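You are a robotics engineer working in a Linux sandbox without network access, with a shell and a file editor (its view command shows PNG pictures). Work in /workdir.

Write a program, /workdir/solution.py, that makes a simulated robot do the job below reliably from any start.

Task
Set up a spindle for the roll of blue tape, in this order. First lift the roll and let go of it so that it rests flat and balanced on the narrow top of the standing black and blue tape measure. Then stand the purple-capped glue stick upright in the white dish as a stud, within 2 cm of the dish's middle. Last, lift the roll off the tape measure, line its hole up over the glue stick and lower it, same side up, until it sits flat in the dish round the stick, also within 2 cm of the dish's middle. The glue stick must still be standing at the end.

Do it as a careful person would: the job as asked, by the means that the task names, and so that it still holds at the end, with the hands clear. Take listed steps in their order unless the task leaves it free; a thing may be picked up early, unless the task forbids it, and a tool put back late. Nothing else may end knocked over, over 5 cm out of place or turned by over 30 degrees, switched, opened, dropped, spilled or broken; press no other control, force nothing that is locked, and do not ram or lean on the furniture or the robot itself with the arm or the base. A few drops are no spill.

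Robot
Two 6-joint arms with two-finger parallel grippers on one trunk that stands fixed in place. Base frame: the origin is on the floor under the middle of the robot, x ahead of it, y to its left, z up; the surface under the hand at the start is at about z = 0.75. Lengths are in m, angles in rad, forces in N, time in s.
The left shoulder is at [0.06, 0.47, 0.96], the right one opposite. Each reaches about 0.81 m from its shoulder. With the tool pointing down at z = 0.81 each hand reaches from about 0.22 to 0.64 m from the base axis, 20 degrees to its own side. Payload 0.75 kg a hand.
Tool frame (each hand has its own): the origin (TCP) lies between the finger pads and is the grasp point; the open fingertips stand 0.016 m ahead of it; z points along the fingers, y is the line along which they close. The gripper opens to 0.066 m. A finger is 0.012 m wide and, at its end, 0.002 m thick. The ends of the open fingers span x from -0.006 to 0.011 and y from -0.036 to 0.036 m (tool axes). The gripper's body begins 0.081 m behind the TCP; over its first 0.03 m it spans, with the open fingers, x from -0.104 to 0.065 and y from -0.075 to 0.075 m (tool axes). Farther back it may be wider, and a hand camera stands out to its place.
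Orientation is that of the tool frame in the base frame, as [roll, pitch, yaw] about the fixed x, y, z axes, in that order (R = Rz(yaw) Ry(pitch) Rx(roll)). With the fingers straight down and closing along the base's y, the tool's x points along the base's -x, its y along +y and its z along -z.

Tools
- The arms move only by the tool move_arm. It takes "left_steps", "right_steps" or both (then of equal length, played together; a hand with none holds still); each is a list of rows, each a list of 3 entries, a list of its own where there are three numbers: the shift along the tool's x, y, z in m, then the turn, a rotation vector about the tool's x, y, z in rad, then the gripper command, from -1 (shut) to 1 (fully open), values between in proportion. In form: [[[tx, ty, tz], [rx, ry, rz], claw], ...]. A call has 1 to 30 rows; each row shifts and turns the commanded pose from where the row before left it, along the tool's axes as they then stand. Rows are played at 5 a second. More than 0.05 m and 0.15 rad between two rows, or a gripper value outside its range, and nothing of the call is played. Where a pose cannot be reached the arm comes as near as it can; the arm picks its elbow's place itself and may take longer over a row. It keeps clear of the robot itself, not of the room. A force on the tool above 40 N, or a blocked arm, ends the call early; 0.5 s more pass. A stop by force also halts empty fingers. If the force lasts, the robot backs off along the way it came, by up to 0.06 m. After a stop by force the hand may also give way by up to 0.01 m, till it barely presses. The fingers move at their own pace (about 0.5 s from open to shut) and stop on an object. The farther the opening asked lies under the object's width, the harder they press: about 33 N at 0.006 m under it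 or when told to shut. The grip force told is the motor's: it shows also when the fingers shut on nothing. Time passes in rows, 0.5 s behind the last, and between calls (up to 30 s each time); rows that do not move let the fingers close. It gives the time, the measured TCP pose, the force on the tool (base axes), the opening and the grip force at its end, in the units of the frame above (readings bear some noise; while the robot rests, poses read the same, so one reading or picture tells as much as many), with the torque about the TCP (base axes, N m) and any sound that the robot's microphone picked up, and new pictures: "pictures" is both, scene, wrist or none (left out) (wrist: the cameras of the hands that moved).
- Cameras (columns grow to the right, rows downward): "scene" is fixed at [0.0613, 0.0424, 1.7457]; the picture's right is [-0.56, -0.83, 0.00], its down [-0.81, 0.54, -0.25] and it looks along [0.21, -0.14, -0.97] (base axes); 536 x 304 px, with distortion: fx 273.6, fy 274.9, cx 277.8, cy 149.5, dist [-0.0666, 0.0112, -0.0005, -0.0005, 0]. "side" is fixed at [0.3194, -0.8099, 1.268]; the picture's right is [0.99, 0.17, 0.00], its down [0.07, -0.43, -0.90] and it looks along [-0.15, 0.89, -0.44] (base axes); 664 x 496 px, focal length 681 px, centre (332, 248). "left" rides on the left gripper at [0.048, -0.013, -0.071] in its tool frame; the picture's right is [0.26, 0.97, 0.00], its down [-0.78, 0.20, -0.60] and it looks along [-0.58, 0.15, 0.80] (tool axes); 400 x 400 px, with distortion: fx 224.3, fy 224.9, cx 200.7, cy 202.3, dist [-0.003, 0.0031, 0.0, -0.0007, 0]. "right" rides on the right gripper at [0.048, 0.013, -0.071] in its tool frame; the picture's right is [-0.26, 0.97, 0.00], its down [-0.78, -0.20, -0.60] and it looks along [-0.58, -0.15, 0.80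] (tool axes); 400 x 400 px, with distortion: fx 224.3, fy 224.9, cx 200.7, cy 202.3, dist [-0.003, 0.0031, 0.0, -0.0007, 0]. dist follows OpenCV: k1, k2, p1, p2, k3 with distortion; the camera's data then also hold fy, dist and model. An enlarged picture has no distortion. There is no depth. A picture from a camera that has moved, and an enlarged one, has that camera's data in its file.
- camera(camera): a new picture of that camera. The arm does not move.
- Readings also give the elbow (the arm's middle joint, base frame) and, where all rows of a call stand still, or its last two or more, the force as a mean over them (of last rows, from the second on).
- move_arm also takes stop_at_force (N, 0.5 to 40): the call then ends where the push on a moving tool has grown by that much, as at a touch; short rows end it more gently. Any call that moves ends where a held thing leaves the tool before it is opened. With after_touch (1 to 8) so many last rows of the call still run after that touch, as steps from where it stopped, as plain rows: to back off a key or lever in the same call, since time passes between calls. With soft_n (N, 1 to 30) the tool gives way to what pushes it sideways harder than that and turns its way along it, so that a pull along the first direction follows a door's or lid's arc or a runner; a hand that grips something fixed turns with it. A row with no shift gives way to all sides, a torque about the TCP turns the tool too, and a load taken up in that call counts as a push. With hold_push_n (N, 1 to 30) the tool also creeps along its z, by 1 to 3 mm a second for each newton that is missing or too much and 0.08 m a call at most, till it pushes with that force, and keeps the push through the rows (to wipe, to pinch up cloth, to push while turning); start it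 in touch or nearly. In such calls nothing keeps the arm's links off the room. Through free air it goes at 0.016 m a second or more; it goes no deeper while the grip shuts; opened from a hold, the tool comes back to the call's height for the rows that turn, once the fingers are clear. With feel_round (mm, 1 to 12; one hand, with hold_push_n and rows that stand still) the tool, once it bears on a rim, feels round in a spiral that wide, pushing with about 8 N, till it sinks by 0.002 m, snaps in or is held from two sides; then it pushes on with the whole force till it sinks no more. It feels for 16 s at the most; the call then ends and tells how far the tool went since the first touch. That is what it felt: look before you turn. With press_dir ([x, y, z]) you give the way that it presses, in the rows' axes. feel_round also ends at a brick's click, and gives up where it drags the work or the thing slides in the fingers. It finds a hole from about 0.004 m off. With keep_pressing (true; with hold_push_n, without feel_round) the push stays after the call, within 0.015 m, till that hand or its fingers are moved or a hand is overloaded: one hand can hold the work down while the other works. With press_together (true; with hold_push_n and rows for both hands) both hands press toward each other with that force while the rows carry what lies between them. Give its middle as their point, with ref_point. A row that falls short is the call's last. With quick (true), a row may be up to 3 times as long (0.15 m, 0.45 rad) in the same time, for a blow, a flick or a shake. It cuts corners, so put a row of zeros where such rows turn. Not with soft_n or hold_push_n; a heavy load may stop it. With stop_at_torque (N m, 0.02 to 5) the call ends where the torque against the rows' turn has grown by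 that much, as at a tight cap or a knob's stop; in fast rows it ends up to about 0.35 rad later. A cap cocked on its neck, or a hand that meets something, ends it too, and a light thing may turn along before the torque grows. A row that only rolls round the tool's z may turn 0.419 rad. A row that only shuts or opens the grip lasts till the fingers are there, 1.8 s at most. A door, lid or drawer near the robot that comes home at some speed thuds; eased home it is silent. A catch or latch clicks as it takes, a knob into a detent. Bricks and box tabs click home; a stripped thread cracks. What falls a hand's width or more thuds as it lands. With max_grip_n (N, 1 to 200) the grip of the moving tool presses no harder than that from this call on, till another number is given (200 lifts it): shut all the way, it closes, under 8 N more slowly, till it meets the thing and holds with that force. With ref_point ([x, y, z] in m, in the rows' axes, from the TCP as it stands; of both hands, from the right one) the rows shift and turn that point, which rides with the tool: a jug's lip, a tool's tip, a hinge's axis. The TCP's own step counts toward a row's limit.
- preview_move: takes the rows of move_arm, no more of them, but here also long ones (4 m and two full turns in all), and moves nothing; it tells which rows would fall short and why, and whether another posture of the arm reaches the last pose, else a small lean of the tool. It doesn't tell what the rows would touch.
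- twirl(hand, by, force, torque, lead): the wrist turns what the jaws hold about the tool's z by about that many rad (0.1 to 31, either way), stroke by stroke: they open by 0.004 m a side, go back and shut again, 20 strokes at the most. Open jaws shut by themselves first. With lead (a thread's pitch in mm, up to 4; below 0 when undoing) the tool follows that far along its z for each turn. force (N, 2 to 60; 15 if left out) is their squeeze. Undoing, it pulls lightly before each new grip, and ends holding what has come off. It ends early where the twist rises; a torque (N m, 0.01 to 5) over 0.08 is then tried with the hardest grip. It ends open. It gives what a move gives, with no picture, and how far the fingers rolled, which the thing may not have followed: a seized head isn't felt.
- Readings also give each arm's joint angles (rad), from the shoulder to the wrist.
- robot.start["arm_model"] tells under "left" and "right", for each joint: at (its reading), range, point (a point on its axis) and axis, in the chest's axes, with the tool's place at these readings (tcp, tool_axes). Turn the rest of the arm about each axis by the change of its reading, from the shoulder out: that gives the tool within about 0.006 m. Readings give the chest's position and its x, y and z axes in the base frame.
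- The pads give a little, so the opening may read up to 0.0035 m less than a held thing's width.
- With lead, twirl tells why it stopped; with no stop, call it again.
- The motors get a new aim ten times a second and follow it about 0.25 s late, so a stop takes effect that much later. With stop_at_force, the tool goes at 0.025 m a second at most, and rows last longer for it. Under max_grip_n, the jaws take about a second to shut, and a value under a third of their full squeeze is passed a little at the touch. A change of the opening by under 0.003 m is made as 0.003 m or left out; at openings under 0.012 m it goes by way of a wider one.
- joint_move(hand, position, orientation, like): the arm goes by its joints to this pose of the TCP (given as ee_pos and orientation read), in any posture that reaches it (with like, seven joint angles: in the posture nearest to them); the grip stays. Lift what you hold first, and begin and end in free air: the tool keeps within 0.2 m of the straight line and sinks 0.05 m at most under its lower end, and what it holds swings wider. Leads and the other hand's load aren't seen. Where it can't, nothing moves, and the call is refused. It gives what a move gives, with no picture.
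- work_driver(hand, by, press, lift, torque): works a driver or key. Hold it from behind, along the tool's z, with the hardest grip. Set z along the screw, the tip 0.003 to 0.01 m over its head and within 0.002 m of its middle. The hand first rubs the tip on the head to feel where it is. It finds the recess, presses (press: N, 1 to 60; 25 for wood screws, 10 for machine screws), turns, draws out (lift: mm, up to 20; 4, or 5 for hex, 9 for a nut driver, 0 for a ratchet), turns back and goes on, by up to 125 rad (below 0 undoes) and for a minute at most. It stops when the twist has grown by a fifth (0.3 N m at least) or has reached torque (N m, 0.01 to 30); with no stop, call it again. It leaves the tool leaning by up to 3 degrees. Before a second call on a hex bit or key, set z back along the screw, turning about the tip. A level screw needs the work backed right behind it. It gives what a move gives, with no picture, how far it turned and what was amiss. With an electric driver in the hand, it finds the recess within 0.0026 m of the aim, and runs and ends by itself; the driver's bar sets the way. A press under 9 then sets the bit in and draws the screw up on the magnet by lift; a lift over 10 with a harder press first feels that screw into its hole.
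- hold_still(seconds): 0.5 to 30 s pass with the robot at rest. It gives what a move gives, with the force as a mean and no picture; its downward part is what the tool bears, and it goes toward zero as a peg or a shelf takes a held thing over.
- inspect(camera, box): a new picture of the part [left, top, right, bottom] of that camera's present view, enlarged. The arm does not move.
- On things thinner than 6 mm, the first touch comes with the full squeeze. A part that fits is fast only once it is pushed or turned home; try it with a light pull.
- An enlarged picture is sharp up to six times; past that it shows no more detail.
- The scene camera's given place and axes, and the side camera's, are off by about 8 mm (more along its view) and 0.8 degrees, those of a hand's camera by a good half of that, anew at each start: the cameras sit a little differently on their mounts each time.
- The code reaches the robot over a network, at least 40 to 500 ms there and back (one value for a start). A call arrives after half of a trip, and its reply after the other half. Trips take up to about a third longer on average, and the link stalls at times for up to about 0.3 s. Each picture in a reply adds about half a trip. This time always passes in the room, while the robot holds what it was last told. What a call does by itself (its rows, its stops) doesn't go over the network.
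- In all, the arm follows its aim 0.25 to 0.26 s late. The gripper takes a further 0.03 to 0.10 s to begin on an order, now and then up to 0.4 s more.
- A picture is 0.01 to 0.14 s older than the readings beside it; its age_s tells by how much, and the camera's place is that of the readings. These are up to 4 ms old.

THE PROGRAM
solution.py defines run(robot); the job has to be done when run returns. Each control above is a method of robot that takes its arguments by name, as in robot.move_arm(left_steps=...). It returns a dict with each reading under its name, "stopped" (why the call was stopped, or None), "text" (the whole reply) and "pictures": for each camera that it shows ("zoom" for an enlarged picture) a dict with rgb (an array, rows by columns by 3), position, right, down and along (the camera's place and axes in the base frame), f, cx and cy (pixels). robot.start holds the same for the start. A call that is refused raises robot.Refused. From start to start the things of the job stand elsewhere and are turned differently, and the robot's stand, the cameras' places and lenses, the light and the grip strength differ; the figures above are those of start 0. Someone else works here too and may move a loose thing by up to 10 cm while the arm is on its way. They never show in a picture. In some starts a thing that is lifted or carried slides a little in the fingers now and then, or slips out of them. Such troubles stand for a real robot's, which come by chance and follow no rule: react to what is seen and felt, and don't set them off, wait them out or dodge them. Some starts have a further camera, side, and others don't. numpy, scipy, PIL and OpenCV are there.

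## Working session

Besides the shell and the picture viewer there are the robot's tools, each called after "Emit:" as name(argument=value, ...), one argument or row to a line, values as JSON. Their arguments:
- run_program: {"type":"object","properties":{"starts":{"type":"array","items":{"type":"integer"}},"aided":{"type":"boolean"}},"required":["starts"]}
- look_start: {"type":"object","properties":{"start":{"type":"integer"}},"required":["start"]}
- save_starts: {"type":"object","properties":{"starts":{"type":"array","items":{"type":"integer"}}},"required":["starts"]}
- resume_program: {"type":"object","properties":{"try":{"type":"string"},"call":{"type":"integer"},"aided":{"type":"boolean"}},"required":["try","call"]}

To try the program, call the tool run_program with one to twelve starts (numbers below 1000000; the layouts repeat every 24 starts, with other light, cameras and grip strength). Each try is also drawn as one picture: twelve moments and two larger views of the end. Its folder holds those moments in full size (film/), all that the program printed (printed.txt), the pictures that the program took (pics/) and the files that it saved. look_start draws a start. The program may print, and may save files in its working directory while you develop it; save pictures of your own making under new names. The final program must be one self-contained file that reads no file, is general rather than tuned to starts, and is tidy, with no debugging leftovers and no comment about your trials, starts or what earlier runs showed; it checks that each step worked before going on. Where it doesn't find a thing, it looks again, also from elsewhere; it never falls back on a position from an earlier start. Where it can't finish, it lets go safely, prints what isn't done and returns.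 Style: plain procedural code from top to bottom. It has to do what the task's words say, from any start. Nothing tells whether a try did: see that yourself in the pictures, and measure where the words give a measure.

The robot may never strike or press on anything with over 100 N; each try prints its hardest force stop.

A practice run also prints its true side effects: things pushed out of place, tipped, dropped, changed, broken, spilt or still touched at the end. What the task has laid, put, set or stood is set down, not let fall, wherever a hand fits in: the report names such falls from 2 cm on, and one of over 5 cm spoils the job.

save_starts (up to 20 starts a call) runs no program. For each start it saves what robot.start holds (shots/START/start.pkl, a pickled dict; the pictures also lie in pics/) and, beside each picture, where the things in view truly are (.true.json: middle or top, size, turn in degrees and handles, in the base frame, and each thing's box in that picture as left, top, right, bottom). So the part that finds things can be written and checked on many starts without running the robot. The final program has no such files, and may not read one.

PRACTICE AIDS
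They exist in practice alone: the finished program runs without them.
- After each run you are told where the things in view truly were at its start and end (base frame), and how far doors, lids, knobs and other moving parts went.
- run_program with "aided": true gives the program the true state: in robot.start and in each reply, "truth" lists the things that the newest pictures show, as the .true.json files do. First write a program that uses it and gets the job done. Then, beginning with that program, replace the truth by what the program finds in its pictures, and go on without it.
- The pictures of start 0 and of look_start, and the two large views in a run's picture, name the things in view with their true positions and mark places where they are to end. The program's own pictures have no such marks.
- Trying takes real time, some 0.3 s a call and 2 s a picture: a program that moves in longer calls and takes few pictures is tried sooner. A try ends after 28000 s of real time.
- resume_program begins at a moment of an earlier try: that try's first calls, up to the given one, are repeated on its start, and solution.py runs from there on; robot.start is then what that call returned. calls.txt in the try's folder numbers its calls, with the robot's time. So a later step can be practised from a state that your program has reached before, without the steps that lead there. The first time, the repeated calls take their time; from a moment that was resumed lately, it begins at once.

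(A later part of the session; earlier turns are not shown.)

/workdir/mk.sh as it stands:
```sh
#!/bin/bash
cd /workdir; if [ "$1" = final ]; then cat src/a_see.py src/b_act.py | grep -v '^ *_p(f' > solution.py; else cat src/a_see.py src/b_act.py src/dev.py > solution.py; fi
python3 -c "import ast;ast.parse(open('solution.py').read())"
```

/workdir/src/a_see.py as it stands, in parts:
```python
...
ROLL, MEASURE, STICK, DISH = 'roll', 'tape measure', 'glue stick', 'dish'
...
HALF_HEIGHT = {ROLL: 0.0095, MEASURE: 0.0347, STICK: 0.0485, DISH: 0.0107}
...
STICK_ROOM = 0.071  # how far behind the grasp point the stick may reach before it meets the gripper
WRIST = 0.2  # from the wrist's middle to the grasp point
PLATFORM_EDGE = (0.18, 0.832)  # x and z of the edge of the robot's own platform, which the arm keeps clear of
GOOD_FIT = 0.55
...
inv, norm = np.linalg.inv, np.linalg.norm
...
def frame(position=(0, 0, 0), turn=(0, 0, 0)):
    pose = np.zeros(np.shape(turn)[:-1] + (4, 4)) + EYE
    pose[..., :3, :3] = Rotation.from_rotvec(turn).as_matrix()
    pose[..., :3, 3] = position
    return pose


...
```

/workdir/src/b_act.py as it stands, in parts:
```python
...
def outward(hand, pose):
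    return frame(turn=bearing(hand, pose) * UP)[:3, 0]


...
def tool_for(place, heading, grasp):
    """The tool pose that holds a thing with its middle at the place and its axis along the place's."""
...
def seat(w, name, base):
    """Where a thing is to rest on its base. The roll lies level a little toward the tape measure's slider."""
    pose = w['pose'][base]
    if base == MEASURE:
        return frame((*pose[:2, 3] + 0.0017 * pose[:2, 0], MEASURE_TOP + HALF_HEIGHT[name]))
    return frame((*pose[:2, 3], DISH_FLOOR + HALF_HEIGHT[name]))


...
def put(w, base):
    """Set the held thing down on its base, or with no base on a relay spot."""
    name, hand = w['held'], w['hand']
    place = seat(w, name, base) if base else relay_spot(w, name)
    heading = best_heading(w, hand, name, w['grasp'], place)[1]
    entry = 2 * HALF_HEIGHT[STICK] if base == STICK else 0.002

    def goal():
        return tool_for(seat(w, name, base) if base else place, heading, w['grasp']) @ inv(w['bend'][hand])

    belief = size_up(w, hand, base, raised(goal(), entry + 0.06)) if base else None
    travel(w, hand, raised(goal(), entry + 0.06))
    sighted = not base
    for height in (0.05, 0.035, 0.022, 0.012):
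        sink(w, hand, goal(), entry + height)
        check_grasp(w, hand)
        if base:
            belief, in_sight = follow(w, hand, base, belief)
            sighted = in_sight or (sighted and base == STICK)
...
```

```bash
cd /workdir && cat an_m.py; cat pl.py; cat mont.py; ls runs/040_start107; cat runs/040_start107/printed.txt; grep -n -i "stop" runs/040_start107/calls.txt | head
```

```text
import pickle,glob,numpy as np,sys
exec(open('src/a_see.py').read());exec(open('src/b_act.py').read())
np.set_printoptions(precision=1,suppress=True,linewidth=200)
rows=[];keep=[]
for f in sorted(sum([glob.glob(p+'/fits.pkl') for p in sys.argv[1:]],[])):
    L=pickle.load(open(f,'rb'));g=None;seq=[];gl=None
    for l in L:
        if l['who']=='check_grasp' and l['name']==ROLL and l['share']>.55: g=l['post'][1];gl=l
        if l['who']=='follow' and l['name']==MEASURE and g is not None:
            t=l['truth'];a,b=t['insulating tape'],t['tape measure']
            if a['call']==b['call']==l['call'] and l['view']['base'][2,3]<.9 and l['share']>.55:
                B=l['view']['base'];est=(B@l['post'][0]@g)[:3,3]-l['post'][1][:3,3];tru=np.array(a['centre'])-b['centre']
                if norm(tru[:2])<.012: seq.append((tru-est,tru,B,b['yaw'],l,gl))
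        if l['who']=='confirm' and seq:
            B=seq[-1][2];hand='left' if l['view']['mount'][1,3]<0 else 'right';o=outward(hand,B);y=np.radians(seq[-1][3]);X=np.array([np.cos(y),np.sin(y),0]);Y=np.cross(UP,X)
            e=np.mean([s[0] for s in seq[-3:]],0)*1e3;t=l['truth'];fin=(np.array(t['insulating tape']['centre'])-t['tape measure']['centre'])*1e3
            s=np.sign(Y@o)
            rows.append((f.split('/')[1][:3]+f.split('start')[1].split('/')[0].rjust(4),e@o,e@np.cross(UP,o),e@X,s*e@Y,s*seq[-1][1]@Y*1e3,fin@X,s*fin@Y,t['insulating tape']['tilt'],np.degrees(np.arccos(abs(Y@o))),s,180-tilt(B),e[2]))
            keep.append((rows[-1],[(x[4],x[5]) for x in seq],l))
            seq=[]
pickle.dump(keep,open('v/meas.pkl','wb'))
print('run      eRad eTan | eX eYout | lastYout | finX finYout tilt | angle side lean ez')
for r in sorted(rows,key=lambda r:r[9]): print(r[0],'%.1f %.1f | %.1f %.1f | %.1f | %.1f %.1f %d | %.0f %d %.0f %.1f'%r[1:])
A=np.array([r[1:] for r in rows]);print(len(A),'mean',A.mean(0),'\nstd',A.std(0))
import sys,glob,json,re,numpy as np
run=sys.argv[1];out=[]
for f in sorted(glob.glob(f'runs/{run}/pics/*.png'),key=lambda f:(int(re.search(r'/(\d+)_',f[f.index('pics'):])[1]),f)):
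    try: j=json.load(open(f[:-3]+'json'))
    except Exception: j={}
    p=j.get('position',[0,0,0]);out.append((f.split('/')[-1][:-4],p,j.get('f')))
last=None
for n,p,f in out:
    k='S' if p[2]>1.5 else 'h'
    if k=='S' and f<400: print('\nSURVEY',n,end=' ')
    elif k=='h': last=n; print(n.split('_')[0],end=' ') if len(sys.argv)>2 else None
import sys,cv2,numpy as np
def mont(files,out,cols,scale=1.0,labels=None):
    ims=[cv2.imread(f) if isinstance(f,str) else f for f in files]
    ims=[cv2.resize(i,None,fx=scale,fy=scale,interpolation=cv2.INTER_AREA if scale<1 else cv2.INTER_CUBIC) for i in ims]
    h=max(i.shape[0] for i in ims);w=max(i.shape[1] for i in ims)
    rows=(len(ims)+cols-1)//cols
    M=np.zeros((rows*h,cols*w,3),np.uint8)
    for k,i in enumerate(ims):
        r,c=divmod(k,cols)
        M[r*h:r*h+i.shape[0],c*w:c*w+i.shape[1]]=i
        if labels: cv2.putText(M,str(labels[k]),(c*w+3,r*h+14),0,0.5,(0,255,0),1)
    cv2.imwrite(out,M)
if __name__=='__main__':
    mont(sys.argv[4:],sys.argv[1],int(sys.argv[2]),float(sys.argv[3]),[f.split('/')[-1][:-4] for f in sys.argv[4:]])
calls.txt
film
film.png
pics
printed.txt
solution.py
Setback: the roll is not in the fingers.
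The spindle is set up.
```

```bash
cd /workdir && head -5 runs/040_start107/calls.txt; wc -l runs/040_start107/calls.txt; ls runs/040_start107/film; ls runs/040_start107/pics | wc -l; python3 pl.py 040_start107
```

```text
1 2.0 s move_arm
2 5.1 s move_arm
3 6.3 s move_arm
4 6.4 s inspect
5 7.6 s move_arm
559 runs/040_start107/calls.txt
00_0s.png
01_24s.png
02_46s.png
03_78s.png
04_101s.png
05_127s.png
06_159s.png
07_201s.png
08_252s.png
09_347s.png
10_430s.png
11_508s.png
304

SURVEY 000_scene 
SURVEY 021_zoom 
SURVEY 154_zoom 
SURVEY 260_zoom 
SURVEY 312_zoom 
SURVEY 483_zoom 
SURVEY 601_zoom 
```

View /workdir/runs/040_start107/film.png

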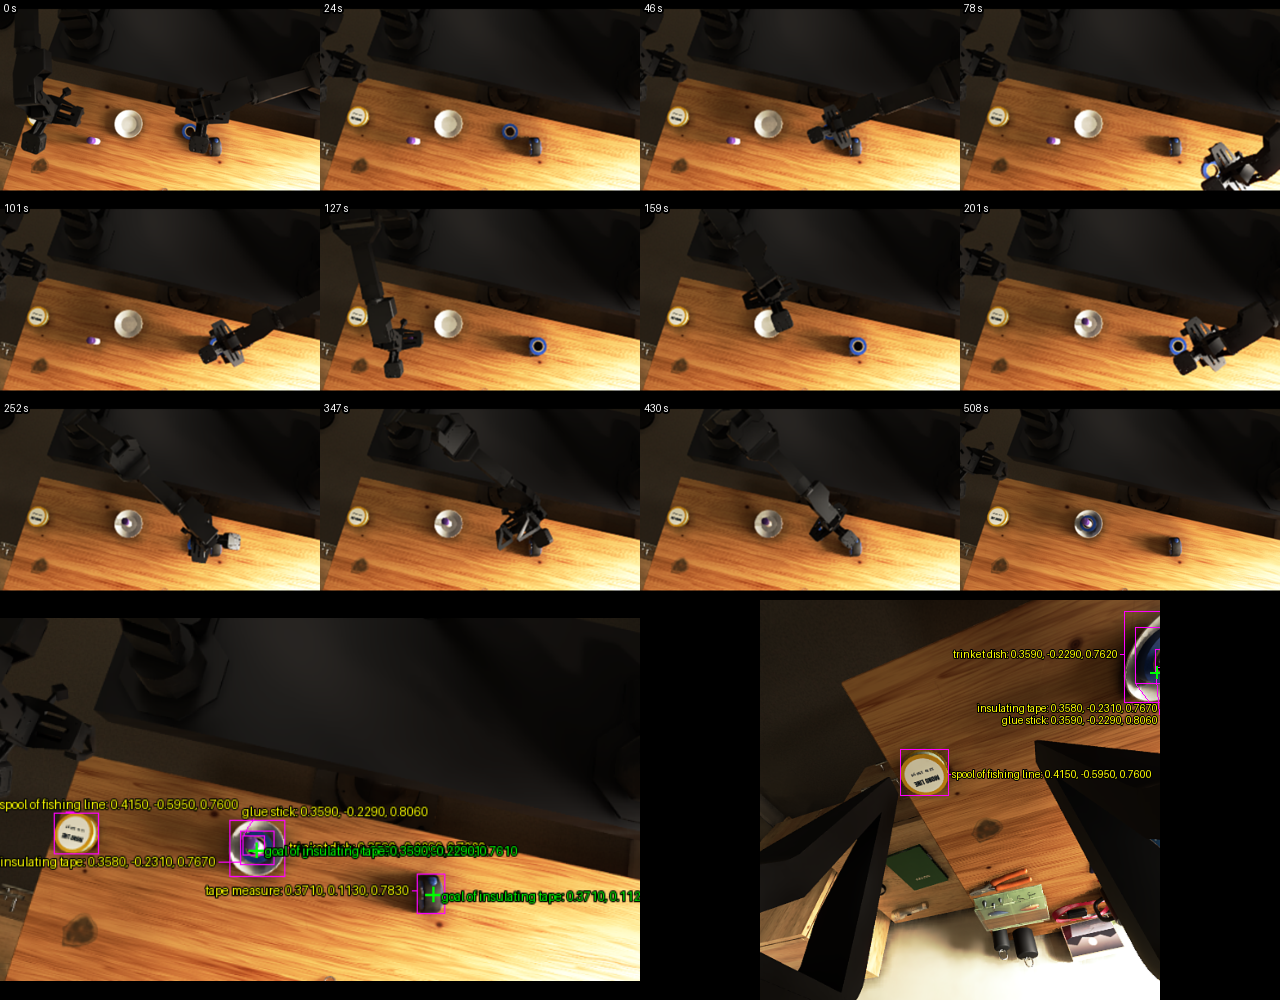

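```bash
cd /workdir && cp src/b_act.py src/b_act.v6 && python3 - <<'E'
s=open('src/b_act.py').read()
old='''    entry = 2 * HALF_HEIGHT[STICK] if base == STICK else 0.002

    def goal():
        return tool_for(seat(w, name, base) if base else place, heading, w['grasp']) @ inv(w['bend'][hand])
'''
new='''    entry = 2 * HALF_HEIGHT[STICK] if base == STICK else 0.002
    lead = frame(SAG * (base == MEASURE) * outward(hand, place))

    def goal():
        return lead @ tool_for(seat(w, name, base) if base else place, heading, w['grasp']) @ inv(w['bend'][hand])
'''
assert old in s
open('src/b_act.py','w').write(s.replace(old,new))
a=open('src/a_see.py').read()
old="WRIST = 0.2  # from the wrist's middle to the grasp point\n"
assert old in a
open('src/a_see.py','w').write(a.replace(old,old+"SAG = 0.001  # how far the hand sinks toward its shoulder as it sets a thing down and opens\n"))
E
./mk.sh && wc -l solution.py
```

```text
1078 solution.py
```

Emit:
run_program(
  starts=[109,107,83,85,84,77,108,87,88,89,90,91],
  aided=true,
)

```text
start 109: the program ran to its end; ended at 515 s after 436 calls; force stops 0; side effects: none; picture: runs/045_start109/film.png
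truly, at the start (base frame, m): insulating tape middle [0.488, 0.028, 0.759], turned -3.0 degrees; tape measure middle [0.376, 0.243, 0.783], turned -137.0 degrees; glue stick middle [0.341, -0.33, 0.798], turned 9.0 degrees; trinket dish middle [0.502, -0.162, 0.762], turned -119.0 degrees; spool of fishing line middle [0.415, -0.492, 0.76], turned -90.0 degrees; scale hook middle [0.581, -0.033, 0.757], turned to -0.1 degrees (shut -100.0, open 100.0); battery lid middle [0.65, -0.035, 0.778], turned to -0.0 degrees (shut 0.0, open 120.0)
truly, at the end (base frame, m): insulating tape middle [0.504, -0.161, 0.767], turned -42.0 degrees; tape measure middle [0.376, 0.243, 0.783], turned -137.0 degrees; glue stick middle [0.505, -0.161, 0.806], turned 12.0 degrees; trinket dish middle [0.502, -0.162, 0.762], turned -119.0 degrees; spool of fishing line middle [0.415, -0.492, 0.76], turned -90.0 degrees; laptop charger middle [0.325, 0.79, 0.8], turned -90.0 degrees
truly, parts that move: scale hook turns from -100 (shut) to 100 (open) degrees: -0.1 at the start, -0.1 to -0.1 on the way, -0.1 at the end; battery lid turns from 0 (shut) to 120 (open) degrees: -0 at the start, -0 to -0 on the way, -0 at the end; scale power button slides from 0 (shut) to 2 (open) mm: -0 at the start, -0 to -0 on the way, -0 at the end; scale zero button slides from 0 (shut) to 2 (open) mm: -0 at the start, -0 to -0 on the way, -0 at the end; scale unit button slides from 0 (shut) to 2 (open) mm: -0 at the start, -0 to -0 on the way, -0 at the end; link pack lid turns from 0 (shut) to 170 (open) degrees: -0 at the start, -0 to -0 on the way, -0 at the end; load stem slides from -1 (shut) to 6 (open) mm: -0 at the start, -0 to -0 on the way, -0 at the end; scale ring turns from -100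 (shut) to 100 (open) degrees: 15.1 at the start, 15.1 to 15.1 on the way, 15.1 at the end
The spindle is set up.
calls 436 fits 157 cpu 21

start 107: the program ran to its end; ended at 387 s after 454 calls; force stops 0; side effects: none; picture: runs/045_start107/film.png
truly, at the start (base frame, m): insulating tape middle [0.334, 0.011, 0.759], turned -31.0 degrees; tape measure middle [0.371, 0.112, 0.783], turned -166.0 degrees; glue stick middle [0.453, -0.335, 0.798], turned 66.0 degrees; trinket dish middle [0.359, -0.229, 0.762], turned 121.0 degrees; spool of fishing line middle [0.415, -0.595, 0.76], turned -90.0 degrees; scale hook middle [0.581, -0.033, 0.757], turned to -0.1 degrees (shut -100.0, open 100.0); battery lid middle [0.65, -0.034, 0.778], turned to -0.0 degrees (shut 0.0, open 120.0); scale power button middle [0.699, -0.017, 0.78], slid to -0.0 (shut 0.0, open 0.002); scale zero button middle [0.698, -0.035, 0.78], slid to -0.0 (shut 0.0, open 0.002); scale unit button middle [0.698, -0.052, 0.78], slid to -0.0 (shut 0.0, open 0.002)
truly, at the end (base frame, m): insulating tape middle [0.358, -0.23, 0.767], turned -66.0 degrees; tape measure middle [0.371, 0.112, 0.783], turned -166.0 degrees; glue stick middle [0.359, -0.229, 0.806], turned 89.0 degrees; trinket dish middle [0.359, -0.229, 0.762], turned 121.0 degrees; spool of fishing line middle [0.415, -0.595, 0.76], turned -90.0 degrees
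truly, parts that move: scale hook turns from -100 (shut) to 100 (open) degrees: -0.1 at the start, -0.1 to -0.1 on the way, -0.1 at the end; battery lid turns from 0 (shut) to 120 (open) degrees: -0 at the start, -0 to -0 on the way, -0 at the end; scale power button slides from 0 (shut) to 2 (open) mm: -0 at the start, -0 to -0 on the way, -0 at the end; scale zero button slides from 0 (shut) to 2 (open) mm: -0 at the start, -0 to -0 on the way, -0 at the end; scale unit button slides from 0 (shut) to 2 (open) mm: -0 at the start, -0 to -0 on the way, -0 at the end; link pack lid turns from 0 (shut) to 170 (open) degrees: -0 at the start, -0 to -0 on the way, -0 at the end; battery lid catch turns from 0 (shut) to 30 (open) degrees: -0 at the start, -0 to -0 on the way, -0 at the end; scale ring turns from -100 (shut) to 100 (open) degrees: 15.1 at the start, 15.1 to 15.1 on the way, 15.1 at the end
The spindle is set up.
calls 454 fits 141 cpu 18

start 83: the program ran to its end; ended at 662 s after 510 calls; force stops 0; side effects: none; picture: runs/045_start83/film.png
truly, at the start (base frame, m): insulating tape middle [0.334, 0.011, 0.759], turned -31.0 degrees; tape measure middle [0.371, 0.112, 0.783], turned -166.0 degrees; glue stick middle [0.453, -0.335, 0.798], turned 66.0 degrees; trinket dish middle [0.359, -0.229, 0.762], turned 121.0 degrees; scale hook middle [0.581, -0.033, 0.757], turned to -0.1 degrees (shut -100.0, open 100.0); spool of fishing line middle [0.415, -0.595, 0.76], turned -90.0 degrees; battery lid middle [0.65, -0.035, 0.778], turned to -0.0 degrees (shut 0.0, open 120.0); scale power button middle [0.698, -0.018, 0.78], slid to -0.0 (shut 0.0, open 0.002); scale zero button middle [0.698, -0.035, 0.78], slid to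 -0.0 (shut 0.0, open 0.002); scale unit button middle [0.698, -0.053, 0.78], slid to -0.0 (shut 0.0, open 0.002); fish scale middle [0.705, -0.035, 0.764], turned -91.0 degrees; shad lure middle [0.684, 0.181, 0.757], turned -99.0 degrees
truly, at the end (base frame, m): insulating tape middle [0.359, -0.229, 0.767], turned -60.0 degrees; tape measure middle [0.371, 0.113, 0.783], turned -166.0 degrees; glue stick middle [0.359, -0.229, 0.806], turned 88.0 degrees; trinket dish middle [0.359, -0.229, 0.762], turned 121.0 degrees; spool of fishing line middle [0.415, -0.595, 0.76], turned -90.0 degrees
truly, parts that move: scale hook turns from -100 (shut) to 100 (open) degrees: -0.1 at the start, -0.1 to -0.1 on the way, -0.1 at the end; battery lid turns from 0 (shut) to 120 (open) degrees: -0 at the start, -0 to -0 on the way, -0 at the end; scale power button slides from 0 (shut) to 2 (open) mm: -0 at the start, -0 to -0 on the way, -0 at the end; scale zero button slides from 0 (shut) to 2 (open) mm: -0 at the start, -0 to -0 on the way, -0 at the end; scale unit button slides from 0 (shut) to 2 (open) mm: -0 at the start, -0 to -0 on the way, -0 at the end; link pack lid turns from 0 (shut) to 170 (open) degrees: -0 at the start, -0 to -0 on the way, -0 at the end; load stem slides from -1 (shut) to 6 (open) mm: -0 at the start, -0 to -0 on the way, -0 at the end; battery lid catch turns from 0 (shut) to 30 (open) degrees: -0 at the start, -0 to -0 on the way, -0 at the end
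Setback: the roll is not where it was.
The spindle is set up.
calls 510 fits 159 cpu 24

start 85: the program ran to its end; ended at 469 s after 440 calls; force stops 0; side effects: none; picture: runs/045_start85/film.png
truly, at the start (base frame, m): insulating tape middle [0.488, 0.028, 0.759], turned -3.0 degrees; tape measure middle [0.376, 0.243, 0.783], turned -137.0 degrees; glue stick middle [0.341, -0.33, 0.798], turned 9.0 degrees; trinket dish middle [0.502, -0.162, 0.762], turned -119.0 degrees; spool of fishing line middle [0.415, -0.492, 0.76], turned -90.0 degrees; scale hook middle [0.581, -0.033, 0.757], turned to -0.1 degrees (shut -100.0, open 100.0); scale ring middle [0.607, -0.034, 0.764], turned to 15.1 degrees (shut -100.0, open 100.0); load stem middle [0.618, -0.034, 0.764], slid to -0.0 (shut -0.001, open 0.006)
truly, at the end (base frame, m): insulating tape middle [0.503, -0.159, 0.767], turned -42.0 degrees; tape measure middle [0.375, 0.244, 0.783], turned -137.0 degrees; glue stick middle [0.503, -0.159, 0.806], turned 19.0 degrees; trinket dish middle [0.502, -0.162, 0.762], turned -119.0 degrees; spool of fishing line middle [0.415, -0.492, 0.76], turned -90.0 degrees
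truly, parts that move: scale hook turns from -100 (shut) to 100 (open) degrees: -0.1 at the start, -0.1 to -0.1 on the way, -0.1 at the end; scale ring turns from -100 (shut) to 100 (open) degrees: 15.1 at the start, 15.1 to 15.1 on the way, 15.1 at the end; load stem slides from -1 (shut) to 6 (open) mm: -0 at the start, -0 to -0 on the way, -0 at the end; battery lid turns from 0 (shut) to 120 (open) degrees: -0 at the start, -0 to -0 on the way, -0 at the end; scale power button slides from 0 (shut) to 2 (open) mm: -0 at the start, -0 to -0 on the way, -0 at the end; scale zero button slides from 0 (shut) to 2 (open) mm: -0 at the start, -0 to -0 on the way, -0 at the end; scale unit button slides from 0 (shut) to 2 (open) mm: -0 at the start, -0 to -0 on the way, -0 at the end; link pack lid turns from 0 (shut) to 170 (open) degrees: -0 at the start, -0 to -0 on the way, -0 at the end
The spindle is set up.
calls 440 fits 144 cpu 19

start 84: the program ran to its end; ended at 488 s after 550 calls; force stops 0; side effects: none; picture: runs/045_start84/film.png
truly, at the start (base frame, m): insulating tape middle [0.435, -0.182, 0.759], turned 16.0 degrees; tape measure middle [0.449, 0.126, 0.783], turned -108.0 degrees; glue stick middle [0.4, -0.43, 0.798], turned 155.0 degrees; trinket dish middle [0.455, -0.299, 0.762], turned -176.0 degrees; scale hook middle [0.581, -0.033, 0.757], turned to -0.1 degrees (shut -100.0, open 100.0); spool of fishing line middle [0.415, -0.569, 0.76], turned -90.0 degrees; battery lid catch middle [0.636, -0.049, 0.778], turned to -0.0 degrees (shut 0.0, open 30.0); battery lid middle [0.65, -0.034, 0.778], turned to -0.0 degrees (shut 0.0, open 120.0); scale power button middle [0.699, -0.017, 0.78], slid to -0.0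 (shut 0.0, open 0.002); scale zero button middle [0.698, -0.035, 0.78], slid to -0.0 (shut 0.0, open 0.002); scale unit button middle [0.698, -0.052, 0.78], slid to -0.0 (shut 0.0, open 0.002)
truly, at the end (base frame, m): insulating tape middle [0.453, -0.296, 0.767], turned -5.0 degrees; tape measure middle [0.449, 0.126, 0.783], turned -108.0 degrees; glue stick middle [0.454, -0.296, 0.806], turned 170.0 degrees; trinket dish middle [0.455, -0.299, 0.762], turned -176.0 degrees; spool of fishing line middle [0.415, -0.569, 0.76], turned -90.0 degrees
truly, parts that move: scale hook turns from -100 (shut) to 100 (open) degrees: -0.1 at the start, -0.1 to -0.1 on the way, -0.1 at the end; battery lid catch turns from 0 (shut) to 30 (open) degrees: -0 at the start, -0 to -0 on the way, -0 at the end; battery lid turns from 0 (shut) to 120 (open) degrees: -0 at the start, -0 to -0 on the way, -0 at the end; scale power button slides from 0 (shut) to 2 (open) mm: -0 at the start, -0 to -0 on the way, -0 at the end; scale zero button slides from 0 (shut) to 2 (open) mm: -0 at the start, -0 to -0 on the way, -0 at the end; scale unit button slides from 0 (shut) to 2 (open) mm: -0 at the start, -0 to -0 on the way, -0 at the end; link pack lid turns from 0 (shut) to 170 (open) degrees: -0 at the start, -0 to -0 on the way, -0 at the end; load stem slides from -1 (shut) to 6 (open) mm: -0 at the start, -0 to -0 on the way, -0 at the end
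The spindle is set up.
calls 550 fits 163 cpu 22

start 77: the program ran to its end; ended at 325 s after 344 calls; force stops 0; side effects: none; picture: runs/045_start77/film.png
truly, at the start (base frame, m): insulating tape middle [0.269, 0.173, 0.759], turned 25.0 degrees; tape measure middle [0.438, 0.336, 0.783], turned -135.0 degrees; glue stick middle [0.253, -0.149, 0.798], turned -53.0 degrees; trinket dish middle [0.458, 0.089, 0.762], turned 63.0 degrees; shad lure middle [0.634, 0.231, 0.757], turned -99.0 degrees; scale hook middle [0.531, 0.017, 0.757], turned to -0.1 degrees (shut -100.0, open 100.0); spool of fishing line middle [0.365, -0.322, 0.76], turned -90.0 degrees; scale ring middle [0.557, 0.016, 0.764], turned to 15.1 degrees (shut -100.0, open 100.0); small link pack middle [0.667, 0.166, 0.754], turned -77.0 degrees; earphone lead middle [0.692, 0.426, 0.751]; charging cord middle [0.61, 0.565, 0.755]; perch lure middle [0.721, 0.316, 0.757], turned -81.0 degrees; link pack lid middle [0.703, 0.171, 0.76], turned to -0.0 degrees (shut 0.0, open 170.0); battery lid middle [0.6, 0.016, 0.778], turned to -0.0 degrees (shut 0.0, open 120.0); lamp shade middle [0.764, 0.499, 0.999], turned to -0.0 degrees (shut -35.0, open 50.0)
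truly, at the end (base frame, m): insulating tape middle [0.462, 0.087, 0.767], turned 42.0 degrees; tape measure middle [0.438, 0.336, 0.783], turned -135.0 degrees; glue stick middle [0.465, 0.085, 0.806], turned -18.0 degrees; trinket dish middle [0.459, 0.088, 0.762], turned 63.0 degrees; spool of fishing line middle [0.365, -0.322, 0.76], turned -90.0 degrees; laptop charger middle [0.275, 0.84, 0.8], turned -90.0 degrees; charging cord middle [0.61, 0.565, 0.755]
truly, parts that move: scale hook turns from -100 (shut) to 100 (open) degrees: -0.1 at the start, -0.1 to -0.1 on the way, -0.1 at the end; scale ring turns from -100 (shut) to 100 (open) degrees: 15.1 at the start, 15.1 to 15.1 on the way, 15.1 at the end; link pack lid turns from 0 (shut) to 170 (open) degrees: -0 at the start, -0 to -0 on the way, -0 at the end; battery lid turns from 0 (shut) to 120 (open) degrees: -0 at the start, -0 to -0 on the way, -0 at the end; lamp shade turns from -35 (shut) to 50 (open) degrees: -0 at the start, -0 to -0 on the way, -0 at the end; scale power button slides from 0 (shut) to 2 (open) mm: -0 at the start, -0 to -0 on the way, -0 at the end; scale zero button slides from 0 (shut) to 2 (open) mm: -0 at the start, -0 to -0 on the way, -0 at the end; scale unit button slides from 0 (shut) to 2 (open) mm: -0 at the start, -0 to -0 on the way, -0 at the end
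The spindle is set up.
calls 344 fits 132 cpu 18

start 108: the program ran to its end; ended at 636 s after 635 calls; force stops 0; side effects: none; picture: runs/045_start108/film.png
truly, at the start (base frame, m): insulating tape middle [0.435, -0.182, 0.759], turned 16.0 degrees; tape measure middle [0.449, 0.126, 0.783], turned -108.0 degrees; glue stick middle [0.4, -0.43, 0.798], turned 155.0 degrees; trinket dish middle [0.455, -0.299, 0.762], turned -176.0 degrees; spool of fishing line middle [0.415, -0.569, 0.76], turned -90.0 degrees; scale hook middle [0.581, -0.033, 0.757], turned to -0.1 degrees (shut -100.0, open 100.0); battery lid middle [0.65, -0.034, 0.778], turned to -0.0 degrees (shut 0.0, open 120.0)
truly, at the end (base frame, m): insulating tape middle [0.452, -0.298, 0.767], turned 157.0 degrees; tape measure middle [0.449, 0.126, 0.783], turned -107.0 degrees; glue stick middle [0.454, -0.298, 0.806], turned 170.0 degrees; trinket dish middle [0.455, -0.299, 0.762], turned -176.0 degrees; spool of fishing line middle [0.415, -0.569, 0.76], turned -90.0 degrees; laptop charger middle [0.325, 0.79, 0.8], turned -90.0 degrees
truly, parts that move: scale hook turns from -100 (shut) to 100 (open) degrees: -0.1 at the start, -0.1 to -0.1 on the way, -0.1 at the end; battery lid turns from 0 (shut) to 120 (open) degrees: -0 at the start, -0 to -0 on the way, -0 at the end; scale unit button slides from 0 (shut) to 2 (open) mm: -0 at the start, -0 to -0 on the way, -0 at the end; scale zero button slides from 0 (shut) to 2 (open) mm: -0 at the start, -0 to -0 on the way, -0 at the end; scale power button slides from 0 (shut) to 2 (open) mm: -0 at the start, -0 to -0 on the way, -0 at the end; link pack lid turns from 0 (shut) to 170 (open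) degrees: -0 at the start, -0 to -0 on the way, -0 at the end; load stem slides from -1 (shut) to 6 (open) mm: -0 at the start, -0 to -0 on the way, -0 at the end; scale ring turns from -100 (shut) to 100 (open) degrees: 15.1 at the start, 15.1 to 15.1 on the way, 15.1 at the end
Setback: the roll is not in the fingers.
The spindle is set up.
calls 635 fits 188 cpu 27

start 87: the program ran to its end; ended at 397 s after 329 calls; force stops 0; side effects: none; picture: runs/045_start87/film.png
truly, at the start (base frame, m): insulating tape middle [0.302, -0.144, 0.759], turned 135.0 degrees; tape measure middle [0.311, -0.023, 0.783], turned 42.0 degrees; glue stick middle [0.386, -0.432, 0.798], turned -6.0 degrees; trinket dish middle [0.426, -0.24, 0.762], turned -168.0 degrees; spool of fishing line middle [0.415, -0.602, 0.76], turned -90.0 degrees; scale hook middle [0.581, -0.033, 0.757], turned to -0.1 degrees (shut -100.0, open 100.0); battery lid middle [0.65, -0.034, 0.778], turned to -0.0 degrees (shut 0.0, open 120.0); scale zero button middle [0.698, -0.035, 0.78], slid to -0.0 (shut 0.0, open 0.002); scale power button middle [0.699, -0.017, 0.78], slid to -0.0 (shut 0.0, open 0.002); scale unit button middle [0.698, -0.052, 0.78], slid to -0.0 (shut 0.0, open 0.002)
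truly, at the end (base frame, m): insulating tape middle [0.425, -0.237, 0.767], turned 107.0 degrees; tape measure middle [0.311, -0.023, 0.783], turned 42.0 degrees; glue stick middle [0.427, -0.237, 0.806], turned 9.0 degrees; trinket dish middle [0.426, -0.24, 0.762], turned -168.0 degrees; spool of fishing line middle [0.415, -0.602, 0.76], turned -90.0 degrees; laptop charger middle [0.325, 0.79, 0.8], turned -90.0 degrees
truly, parts that move: scale hook turns from -100 (shut) to 100 (open) degrees: -0.1 at the start, -0.1 to -0.1 on the way, -0.1 at the end; battery lid turns from 0 (shut) to 120 (open) degrees: -0 at the start, -0 to -0 on the way, -0 at the end; scale zero button slides from 0 (shut) to 2 (open) mm: -0 at the start, -0 to -0 on the way, -0 at the end; scale power button slides from 0 (shut) to 2 (open) mm: -0 at the start, -0 to -0 on the way, -0 at the end; scale unit button slides from 0 (shut) to 2 (open) mm: -0 at the start, -0 to -0 on the way, -0 at the end; scale ring turns from -100 (shut) to 100 (open) degrees: 15.1 at the start, 15.1 to 15.1 on the way, 15.1 at the end; battery lid catch turns from 0 (shut) to 30 (open) degrees: -0 at the start, -0 to -0 on the way, -0 at the end; load stem slides from -1 (shut) to 6 (open) mm: -0 at the start, -0 to -0 on the way, -0 at the end
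The spindle is set up.
calls 329 fits 131 cpu 15

start 88: the program ran to its end; ended at 344 s after 349 calls; force stops 0; side effects: none; picture: runs/045_start88/film.png
truly, at the start (base frame, m): insulating tape middle [0.351, 0.13, 0.759], turned 96.0 degrees; tape measure middle [0.45, 0.144, 0.783], turned 173.0 degrees; glue stick middle [0.462, -0.123, 0.798], turned -176.0 degrees; trinket dish middle [0.458, -0.039, 0.762], turned -3.0 degrees; scale hook middle [0.531, -0.033, 0.757], turned to -0.1 degrees (shut -100.0, open 100.0); scale ring middle [0.557, -0.034, 0.764], turned to 15.1 degrees (shut -100.0, open 100.0); battery lid catch middle [0.586, -0.049, 0.778], turned to -0.0 degrees (shut 0.0, open 30.0); battery lid middle [0.6, -0.034, 0.778], turned to -0.0 degrees (shut 0.0, open 120.0)
truly, at the end (base frame, m): insulating tape middle [0.461, -0.035, 0.767], turned 66.0 degrees; tape measure middle [0.45, 0.144, 0.783], turned 173.0 degrees; glue stick middle [0.461, -0.036, 0.806], turned 178.0 degrees; trinket dish middle [0.459, -0.038, 0.762], turned -3.0 degrees; spool of fishing line middle [0.427, -0.41, 0.76], turned -90.0 degrees; laptop charger middle [0.275, 0.79, 0.8], turned -90.0 degrees; charging cord middle [0.61, 0.515, 0.755]
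truly, parts that move: scale hook turns from -100 (shut) to 100 (open) degrees: -0.1 at the start, -0.1 to -0.1 on the way, -0.1 at the end; scale ring turns from -100 (shut) to 100 (open) degrees: 15.1 at the start, 15.1 to 15.1 on the way, 15.1 at the end; battery lid catch turns from 0 (shut) to 30 (open) degrees: -0 at the start, -0 to -0 on the way, -0 at the end; battery lid turns from 0 (shut) to 120 (open) degrees: -0 at the start, -0 to -0 on the way, -0 at the end; scale power button slides from 0 (shut) to 2 (open) mm: -0 at the start, -0 to -0 on the way, -0 at the end; scale zero button slides from 0 (shut) to 2 (open) mm: -0 at the start, -0 to -0 on the way, -0 at the end; scale unit button slides from 0 (shut) to 2 (open) mm: -0 at the start, -0 to -0 on the way, -0 at the end; load stem slides from -1 (shut) to 6 (open) mm: -0 at the start, -0 to -0 on the way, -0 at the end
The spindle is set up.
calls 349 fits 122 cpu 17

start 89: the program ran to its end; ended at 495 s after 378 calls; force stops 0; side effects: none; picture: runs/045_start89/film.png
truly, at the start (base frame, m): insulating tape middle [0.392, 0.302, 0.759], turned -89.0 degrees; tape measure middle [0.251, 0.345, 0.783], turned 146.0 degrees; glue stick middle [0.317, -0.047, 0.798], turned -19.0 degrees; trinket dish middle [0.373, 0.09, 0.762], turned 75.0 degrees; scale hook middle [0.531, 0.017, 0.757], turned to -0.1 degrees (shut -100.0, open 100.0); scale ring middle [0.557, 0.016, 0.764], turned to 15.1 degrees (shut -100.0, open 100.0); charging cord middle [0.61, 0.565, 0.755]; spool of fishing line middle [0.365, -0.26, 0.76], turned -90.0 degrees; load stem middle [0.568, 0.016, 0.764], slid to -0.0 (shut -0.001, open 0.006); battery lid middle [0.6, 0.015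, 0.778], turned to -0.0 degrees (shut 0.0, open 120.0); treble hook middle [0.6, 0.246, 0.757], turned 170.0 degrees; lamp shade middle [0.764, 0.499, 0.999], turned to -0.0 degrees (shut -35.0, open 50.0); earbud middle [0.685, 0.537, 0.756], turned 125.0 degrees; earphone lead middle [0.692, 0.426, 0.751]; laptop charger middle [0.275, 0.84, 0.8], turned -90.0 degrees; scale unit button middle [0.648, -0.003, 0.78], slid to -0.0 (shut 0.0, open 0.002)
truly, at the end (base frame, m): insulating tape middle [0.372, 0.089, 0.767], turned -99.0 degrees; tape measure middle [0.251, 0.345, 0.783], turned 146.0 degrees; glue stick middle [0.374, 0.088, 0.806], turned -3.0 degrees; trinket dish middle [0.373, 0.09, 0.762], turned 75.0 degrees; spool of fishing line middle [0.365, -0.26, 0.76], turned -90.0 degrees; laptop charger middle [0.275, 0.84, 0.8], turned -90.0 degrees; charging cord middle [0.61, 0.565, 0.755]
truly, parts that move: scale hook turns from -100 (shut) to 100 (open) degrees: -0.1 at the start, -0.1 to -0.1 on the way, -0.1 at the end; scale ring turns from -100 (shut) to 100 (open) degrees: 15.1 at the start, 15.1 to 15.1 on the way, 15.1 at the end; load stem slides from -1 (shut) to 6 (open) mm: -0 at the start, -0 to -0 on the way, -0 at the end; battery lid turns from 0 (shut) to 120 (open) degrees: -0 at the start, -0 to -0 on the way, -0 at the end; lamp shade turns from -35 (shut) to 50 (open) degrees: -0 at the start, -0 to -0 on the way, -0 at the end; scale unit button slides from 0 (shut) to 2 (open) mm: -0 at the start, -0 to -0 on the way, -0 at the end; link pack lid turns from 0 (shut) to 170 (open) degrees: -0 at the start, -0 to -0 on the way, -0 at the end; scale power button slides from 0 (shut) to 2 (open) mm: -0 at the start, -0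 to -0 on the way, -0 at the end
Setback: the roll is not where it was.
The spindle is set up.
calls 378 fits 138 cpu 19

start 90: the program ran to its end; ended at 417 s after 445 calls; force stops 0; side effects: none; picture: runs/045_start90/film.png
truly, at the start (base frame, m): insulating tape middle [0.48, 0.064, 0.759], turned -102.0 degrees; tape measure middle [0.457, 0.22, 0.783], turned -115.0 degrees; glue stick middle [0.45, -0.307, 0.798], turned 69.0 degrees; trinket dish middle [0.391, -0.13, 0.762], turned 88.0 degrees; scale hook middle [0.581, -0.083, 0.757], turned to -0.1 degrees (shut -100.0, open 100.0); load stem middle [0.618, -0.084, 0.764], slid to -0.0 (shut -0.001, open 0.006); battery lid middle [0.65, -0.085, 0.778], turned to -0.0 degrees (shut 0.0, open 120.0)
truly, at the end (base frame, m): insulating tape middle [0.387, -0.13, 0.767], turned -135.0 degrees; tape measure middle [0.456, 0.22, 0.783], turned -115.0 degrees; glue stick middle [0.39, -0.13, 0.806], turned 94.0 degrees; trinket dish middle [0.391, -0.13, 0.762], turned 88.0 degrees; laptop charger middle [0.325, 0.74, 0.8], turned -90.0 degrees; spool of fishing line middle [0.501, -0.46, 0.76], turned -90.0 degrees; lamp plug middle [0.325, 0.835, 0.786], turned -90.0 degrees
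truly, parts that move: scale hook turns from -100 (shut) to 100 (open) degrees: -0.1 at the start, -0.1 to -0.1 on the way, -0.1 at the end; load stem slides from -1 (shut) to 6 (open) mm: -0 at the start, -0 to -0 on the way, -0 at the end; battery lid turns from 0 (shut) to 120 (open) degrees: -0 at the start, -0 to -0 on the way, -0 at the end; scale power button slides from 0 (shut) to 2 (open) mm: -0 at the start, -0 to -0 on the way, -0 at the end; scale zero button slides from 0 (shut) to 2 (open) mm: -0 at the start, -0 to -0 on the way, -0 at the end; scale unit button slides from 0 (shut) to 2 (open) mm: -0 at the start, -0 to -0 on the way, -0 at the end; link pack lid turns from 0 (shut) to 170 (open) degrees: -0 at the start, -0 to -0 on the way, -0 at the end; scale ring turns from -100 (shut) to 100 (open) degrees: 15.1 at the start, 15.1 to 15.1 on the way, 15.1 at the end
The spindle is set up.
calls 445 fits 146 cpu 19

start 91: the program ran to its end; ended at 645 s after 556 calls; force stops 0; side effects: none; picture: runs/045_start91/film.png
truly, at the start (base frame, m): insulating tape middle [0.408, -0.034, 0.759], turned -6.0 degrees; tape measure middle [0.301, 0.317, 0.783], turned -72.0 degrees; glue stick middle [0.28, -0.206, 0.798], turned 88.0 degrees; trinket dish middle [0.416, -0.227, 0.762], turned -35.0 degrees; spool of fishing line middle [0.365, -0.417, 0.76], turned -90.0 degrees; scale hook middle [0.531, 0.017, 0.757], turned to -0.1 degrees (shut -100.0, open 100.0); battery lid middle [0.6, 0.015, 0.778], turned to -0.0 degrees (shut 0.0, open 120.0); scale power button middle [0.649, 0.032, 0.78], slid to -0.0 (shut 0.0, open 0.002); scale zero button middle [0.648, 0.015, 0.78], slid to -0.0 (shut 0.0, open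 0.002); scale unit button middle [0.648, -0.003, 0.78], slid to -0.0 (shut 0.0, open 0.002); fish scale middle [0.655, 0.015, 0.764], turned -91.0 degrees; shad lure middle [0.634, 0.231, 0.757], turned -99.0 degrees; mouse pad middle [0.709, -0.145, 0.751], turned -91.0 degrees; small link pack middle [0.667, 0.165, 0.754], turned -77.0 degrees
truly, at the end (base frame, m): insulating tape middle [0.414, -0.227, 0.767], turned -42.0 degrees; tape measure middle [0.301, 0.318, 0.783], turned -72.0 degrees; glue stick middle [0.415, -0.226, 0.806], turned 64.0 degrees; trinket dish middle [0.416, -0.227, 0.762], turned -35.0 degrees; spool of fishing line middle [0.365, -0.417, 0.76], turned -90.0 degrees; laptop charger middle [0.275, 0.84, 0.8], turned -90.0 degrees; charging cord middle [0.61, 0.565, 0.755]
truly, parts that move: scale hook turns from -100 (shut) to 100 (open) degrees: -0.1 at the start, -0.1 to -0.1 on the way, -0.1 at the end; battery lid turns from 0 (shut) to 120 (open) degrees: -0 at the start, -0 to -0 on the way, -0 at the end; scale power button slides from 0 (shut) to 2 (open) mm: -0 at the start, -0 to -0 on the way, -0 at the end; scale zero button slides from 0 (shut) to 2 (open) mm: -0 at the start, -0 to -0 on the way, -0 at the end; scale unit button slides from 0 (shut) to 2 (open) mm: -0 at the start, -0 to -0 on the way, -0 at the end; link pack lid turns from 0 (shut) to 170 (open) degrees: -0 at the start, -0 to -0 on the way, -0 at the end; scale ring turns from -100 (shut) to 100 (open) degrees: 15.1 at the start, 15.1 to 15.1 on the way, 15.1 at the end; load stem slides from -1 (shut) to 6 (open) mm: -0 at the start, -0 to -0 on the way, -0 at the end
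Setback: the roll is not where it was.
Setback: the roll is not in the fingers.
The spindle is set up.
calls 556 fits 176 cpu 25
```

```bash
cd /workdir && python3 an_m.py 'runs/045*'; grep -h ">> .*put on\|Setback" runs/045_start{83,108,91,89}/dev.txt
```

```text
run      eRad eTan | eX eYout | lastYout | finX finYout tilt | angle side lean ez
045  90 -1.2 -0.4 | 0.2 -1.3 | -0.5 | 1.3 -0.5 1 | 7 1 22 1.5
045 109 -1.8 -0.2 | 0.6 -1.7 | -2.0 | 1.4 0.0 1 | 11 1 27 1.8
045  85 -1.7 -0.1 | 0.4 -1.7 | -1.4 | 1.5 -2.8 3 | 11 1 26 1.7
045  84 -0.7 -1.4 | 1.0 -1.2 | -0.0 | 2.2 -0.3 1 | 25 1 8 1.2
045 108 -0.7 -1.3 | 0.9 -1.2 | -1.0 | 3.8 -1.9 3 | 25 1 8 1.7
045  83 -1.8 -0.2 | 0.9 -1.6 | -1.7 | 1.9 -0.5 1 | 25 1 27 1.1
045  77 -1.7 0.3 | 0.5 -1.7 | -1.4 | 2.8 -1.4 1 | 25 1 2 2.2
045 107 -1.9 0.3 | 0.6 -1.8 | -1.5 | 1.9 -0.5 0 | 26 1 13 0.9
045  91 -0.2 -0.9 | 0.4 -0.8 | -0.9 | 1.9 -0.6 1 | 51 1 20 1.6
045  88 -1.2 1.0 | 0.5 -1.4 | -1.0 | 3.0 0.4 1 | 57 1 2 2.2
045  87 -0.0 -1.1 | 0.3 -1.0 | -0.6 | 3.6 -0.5 1 | 71 1 8 1.4
045  89 -0.5 0.6 | 0.5 0.6 | 1.1 | 1.4 0.3 0 | 88 -1 3 2.1
12 mean [-1.1 -0.3  0.6 -1.2 -0.9  2.2 -0.7  1.2 35.3  0.8 13.8  1.6] 
std [ 0.6  0.7  0.2  0.6  0.8  0.8  0.9  0.9 24.6  0.6  9.4  0.4]
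>> Setback: the roll is not where it was.
>> roll put on tape measure: off [2.5 2.6 0.2] mm, tilt 1.0
>> glue stick put on dish: off [-0.6 -0.2  0.7] mm, tilt 0.7
>> roll put on None: off [ 3.8 -0.3  0.9] mm, tilt 0.3
>> roll put on glue stick: off [-0.9 -0.9  1. ] mm, tilt 0.2
>> roll put on None: off [-0.6  1.3  0.6] mm, tilt 0.2
>> roll put on tape measure: off [-1.9 -0.9  0.5] mm, tilt 2.3
>> glue stick put on dish: off [-0.5 -1.3  1. ] mm, tilt 1.4
>> Setback: the roll is not in the fingers.
>> roll put on None: off [-0.2 -1.9  4.7] mm, tilt 0.3
>> roll put on glue stick: off [-2.8  0.7  1.4] mm, tilt 0.8
>> roll put on tape measure: off [-0.2  0.2  0.4] mm, tilt 0.2
>> glue stick put on dish: off [-1.8 -0.5  0.1] mm, tilt 0.9
>> roll put on None: off [-0.4 -1.8 -1. ] mm, tilt 0.2
>> Setback: the roll is not where it was.
>> Setback: the roll is not in the fingers.
>> roll put on glue stick: off [-0.4  0.1  1.2] mm, tilt 0.8
>> Setback: the roll is not where it was.
>> roll put on tape measure: off [-0.6 -0.7  0.1] mm, tilt 0.4
>> glue stick put on dish: off [ 1.  -1.5 -0.3] mm, tilt 1.5
>> roll put on glue stick: off [-2.8  1.2  0.1] mm, tilt 0.5
```

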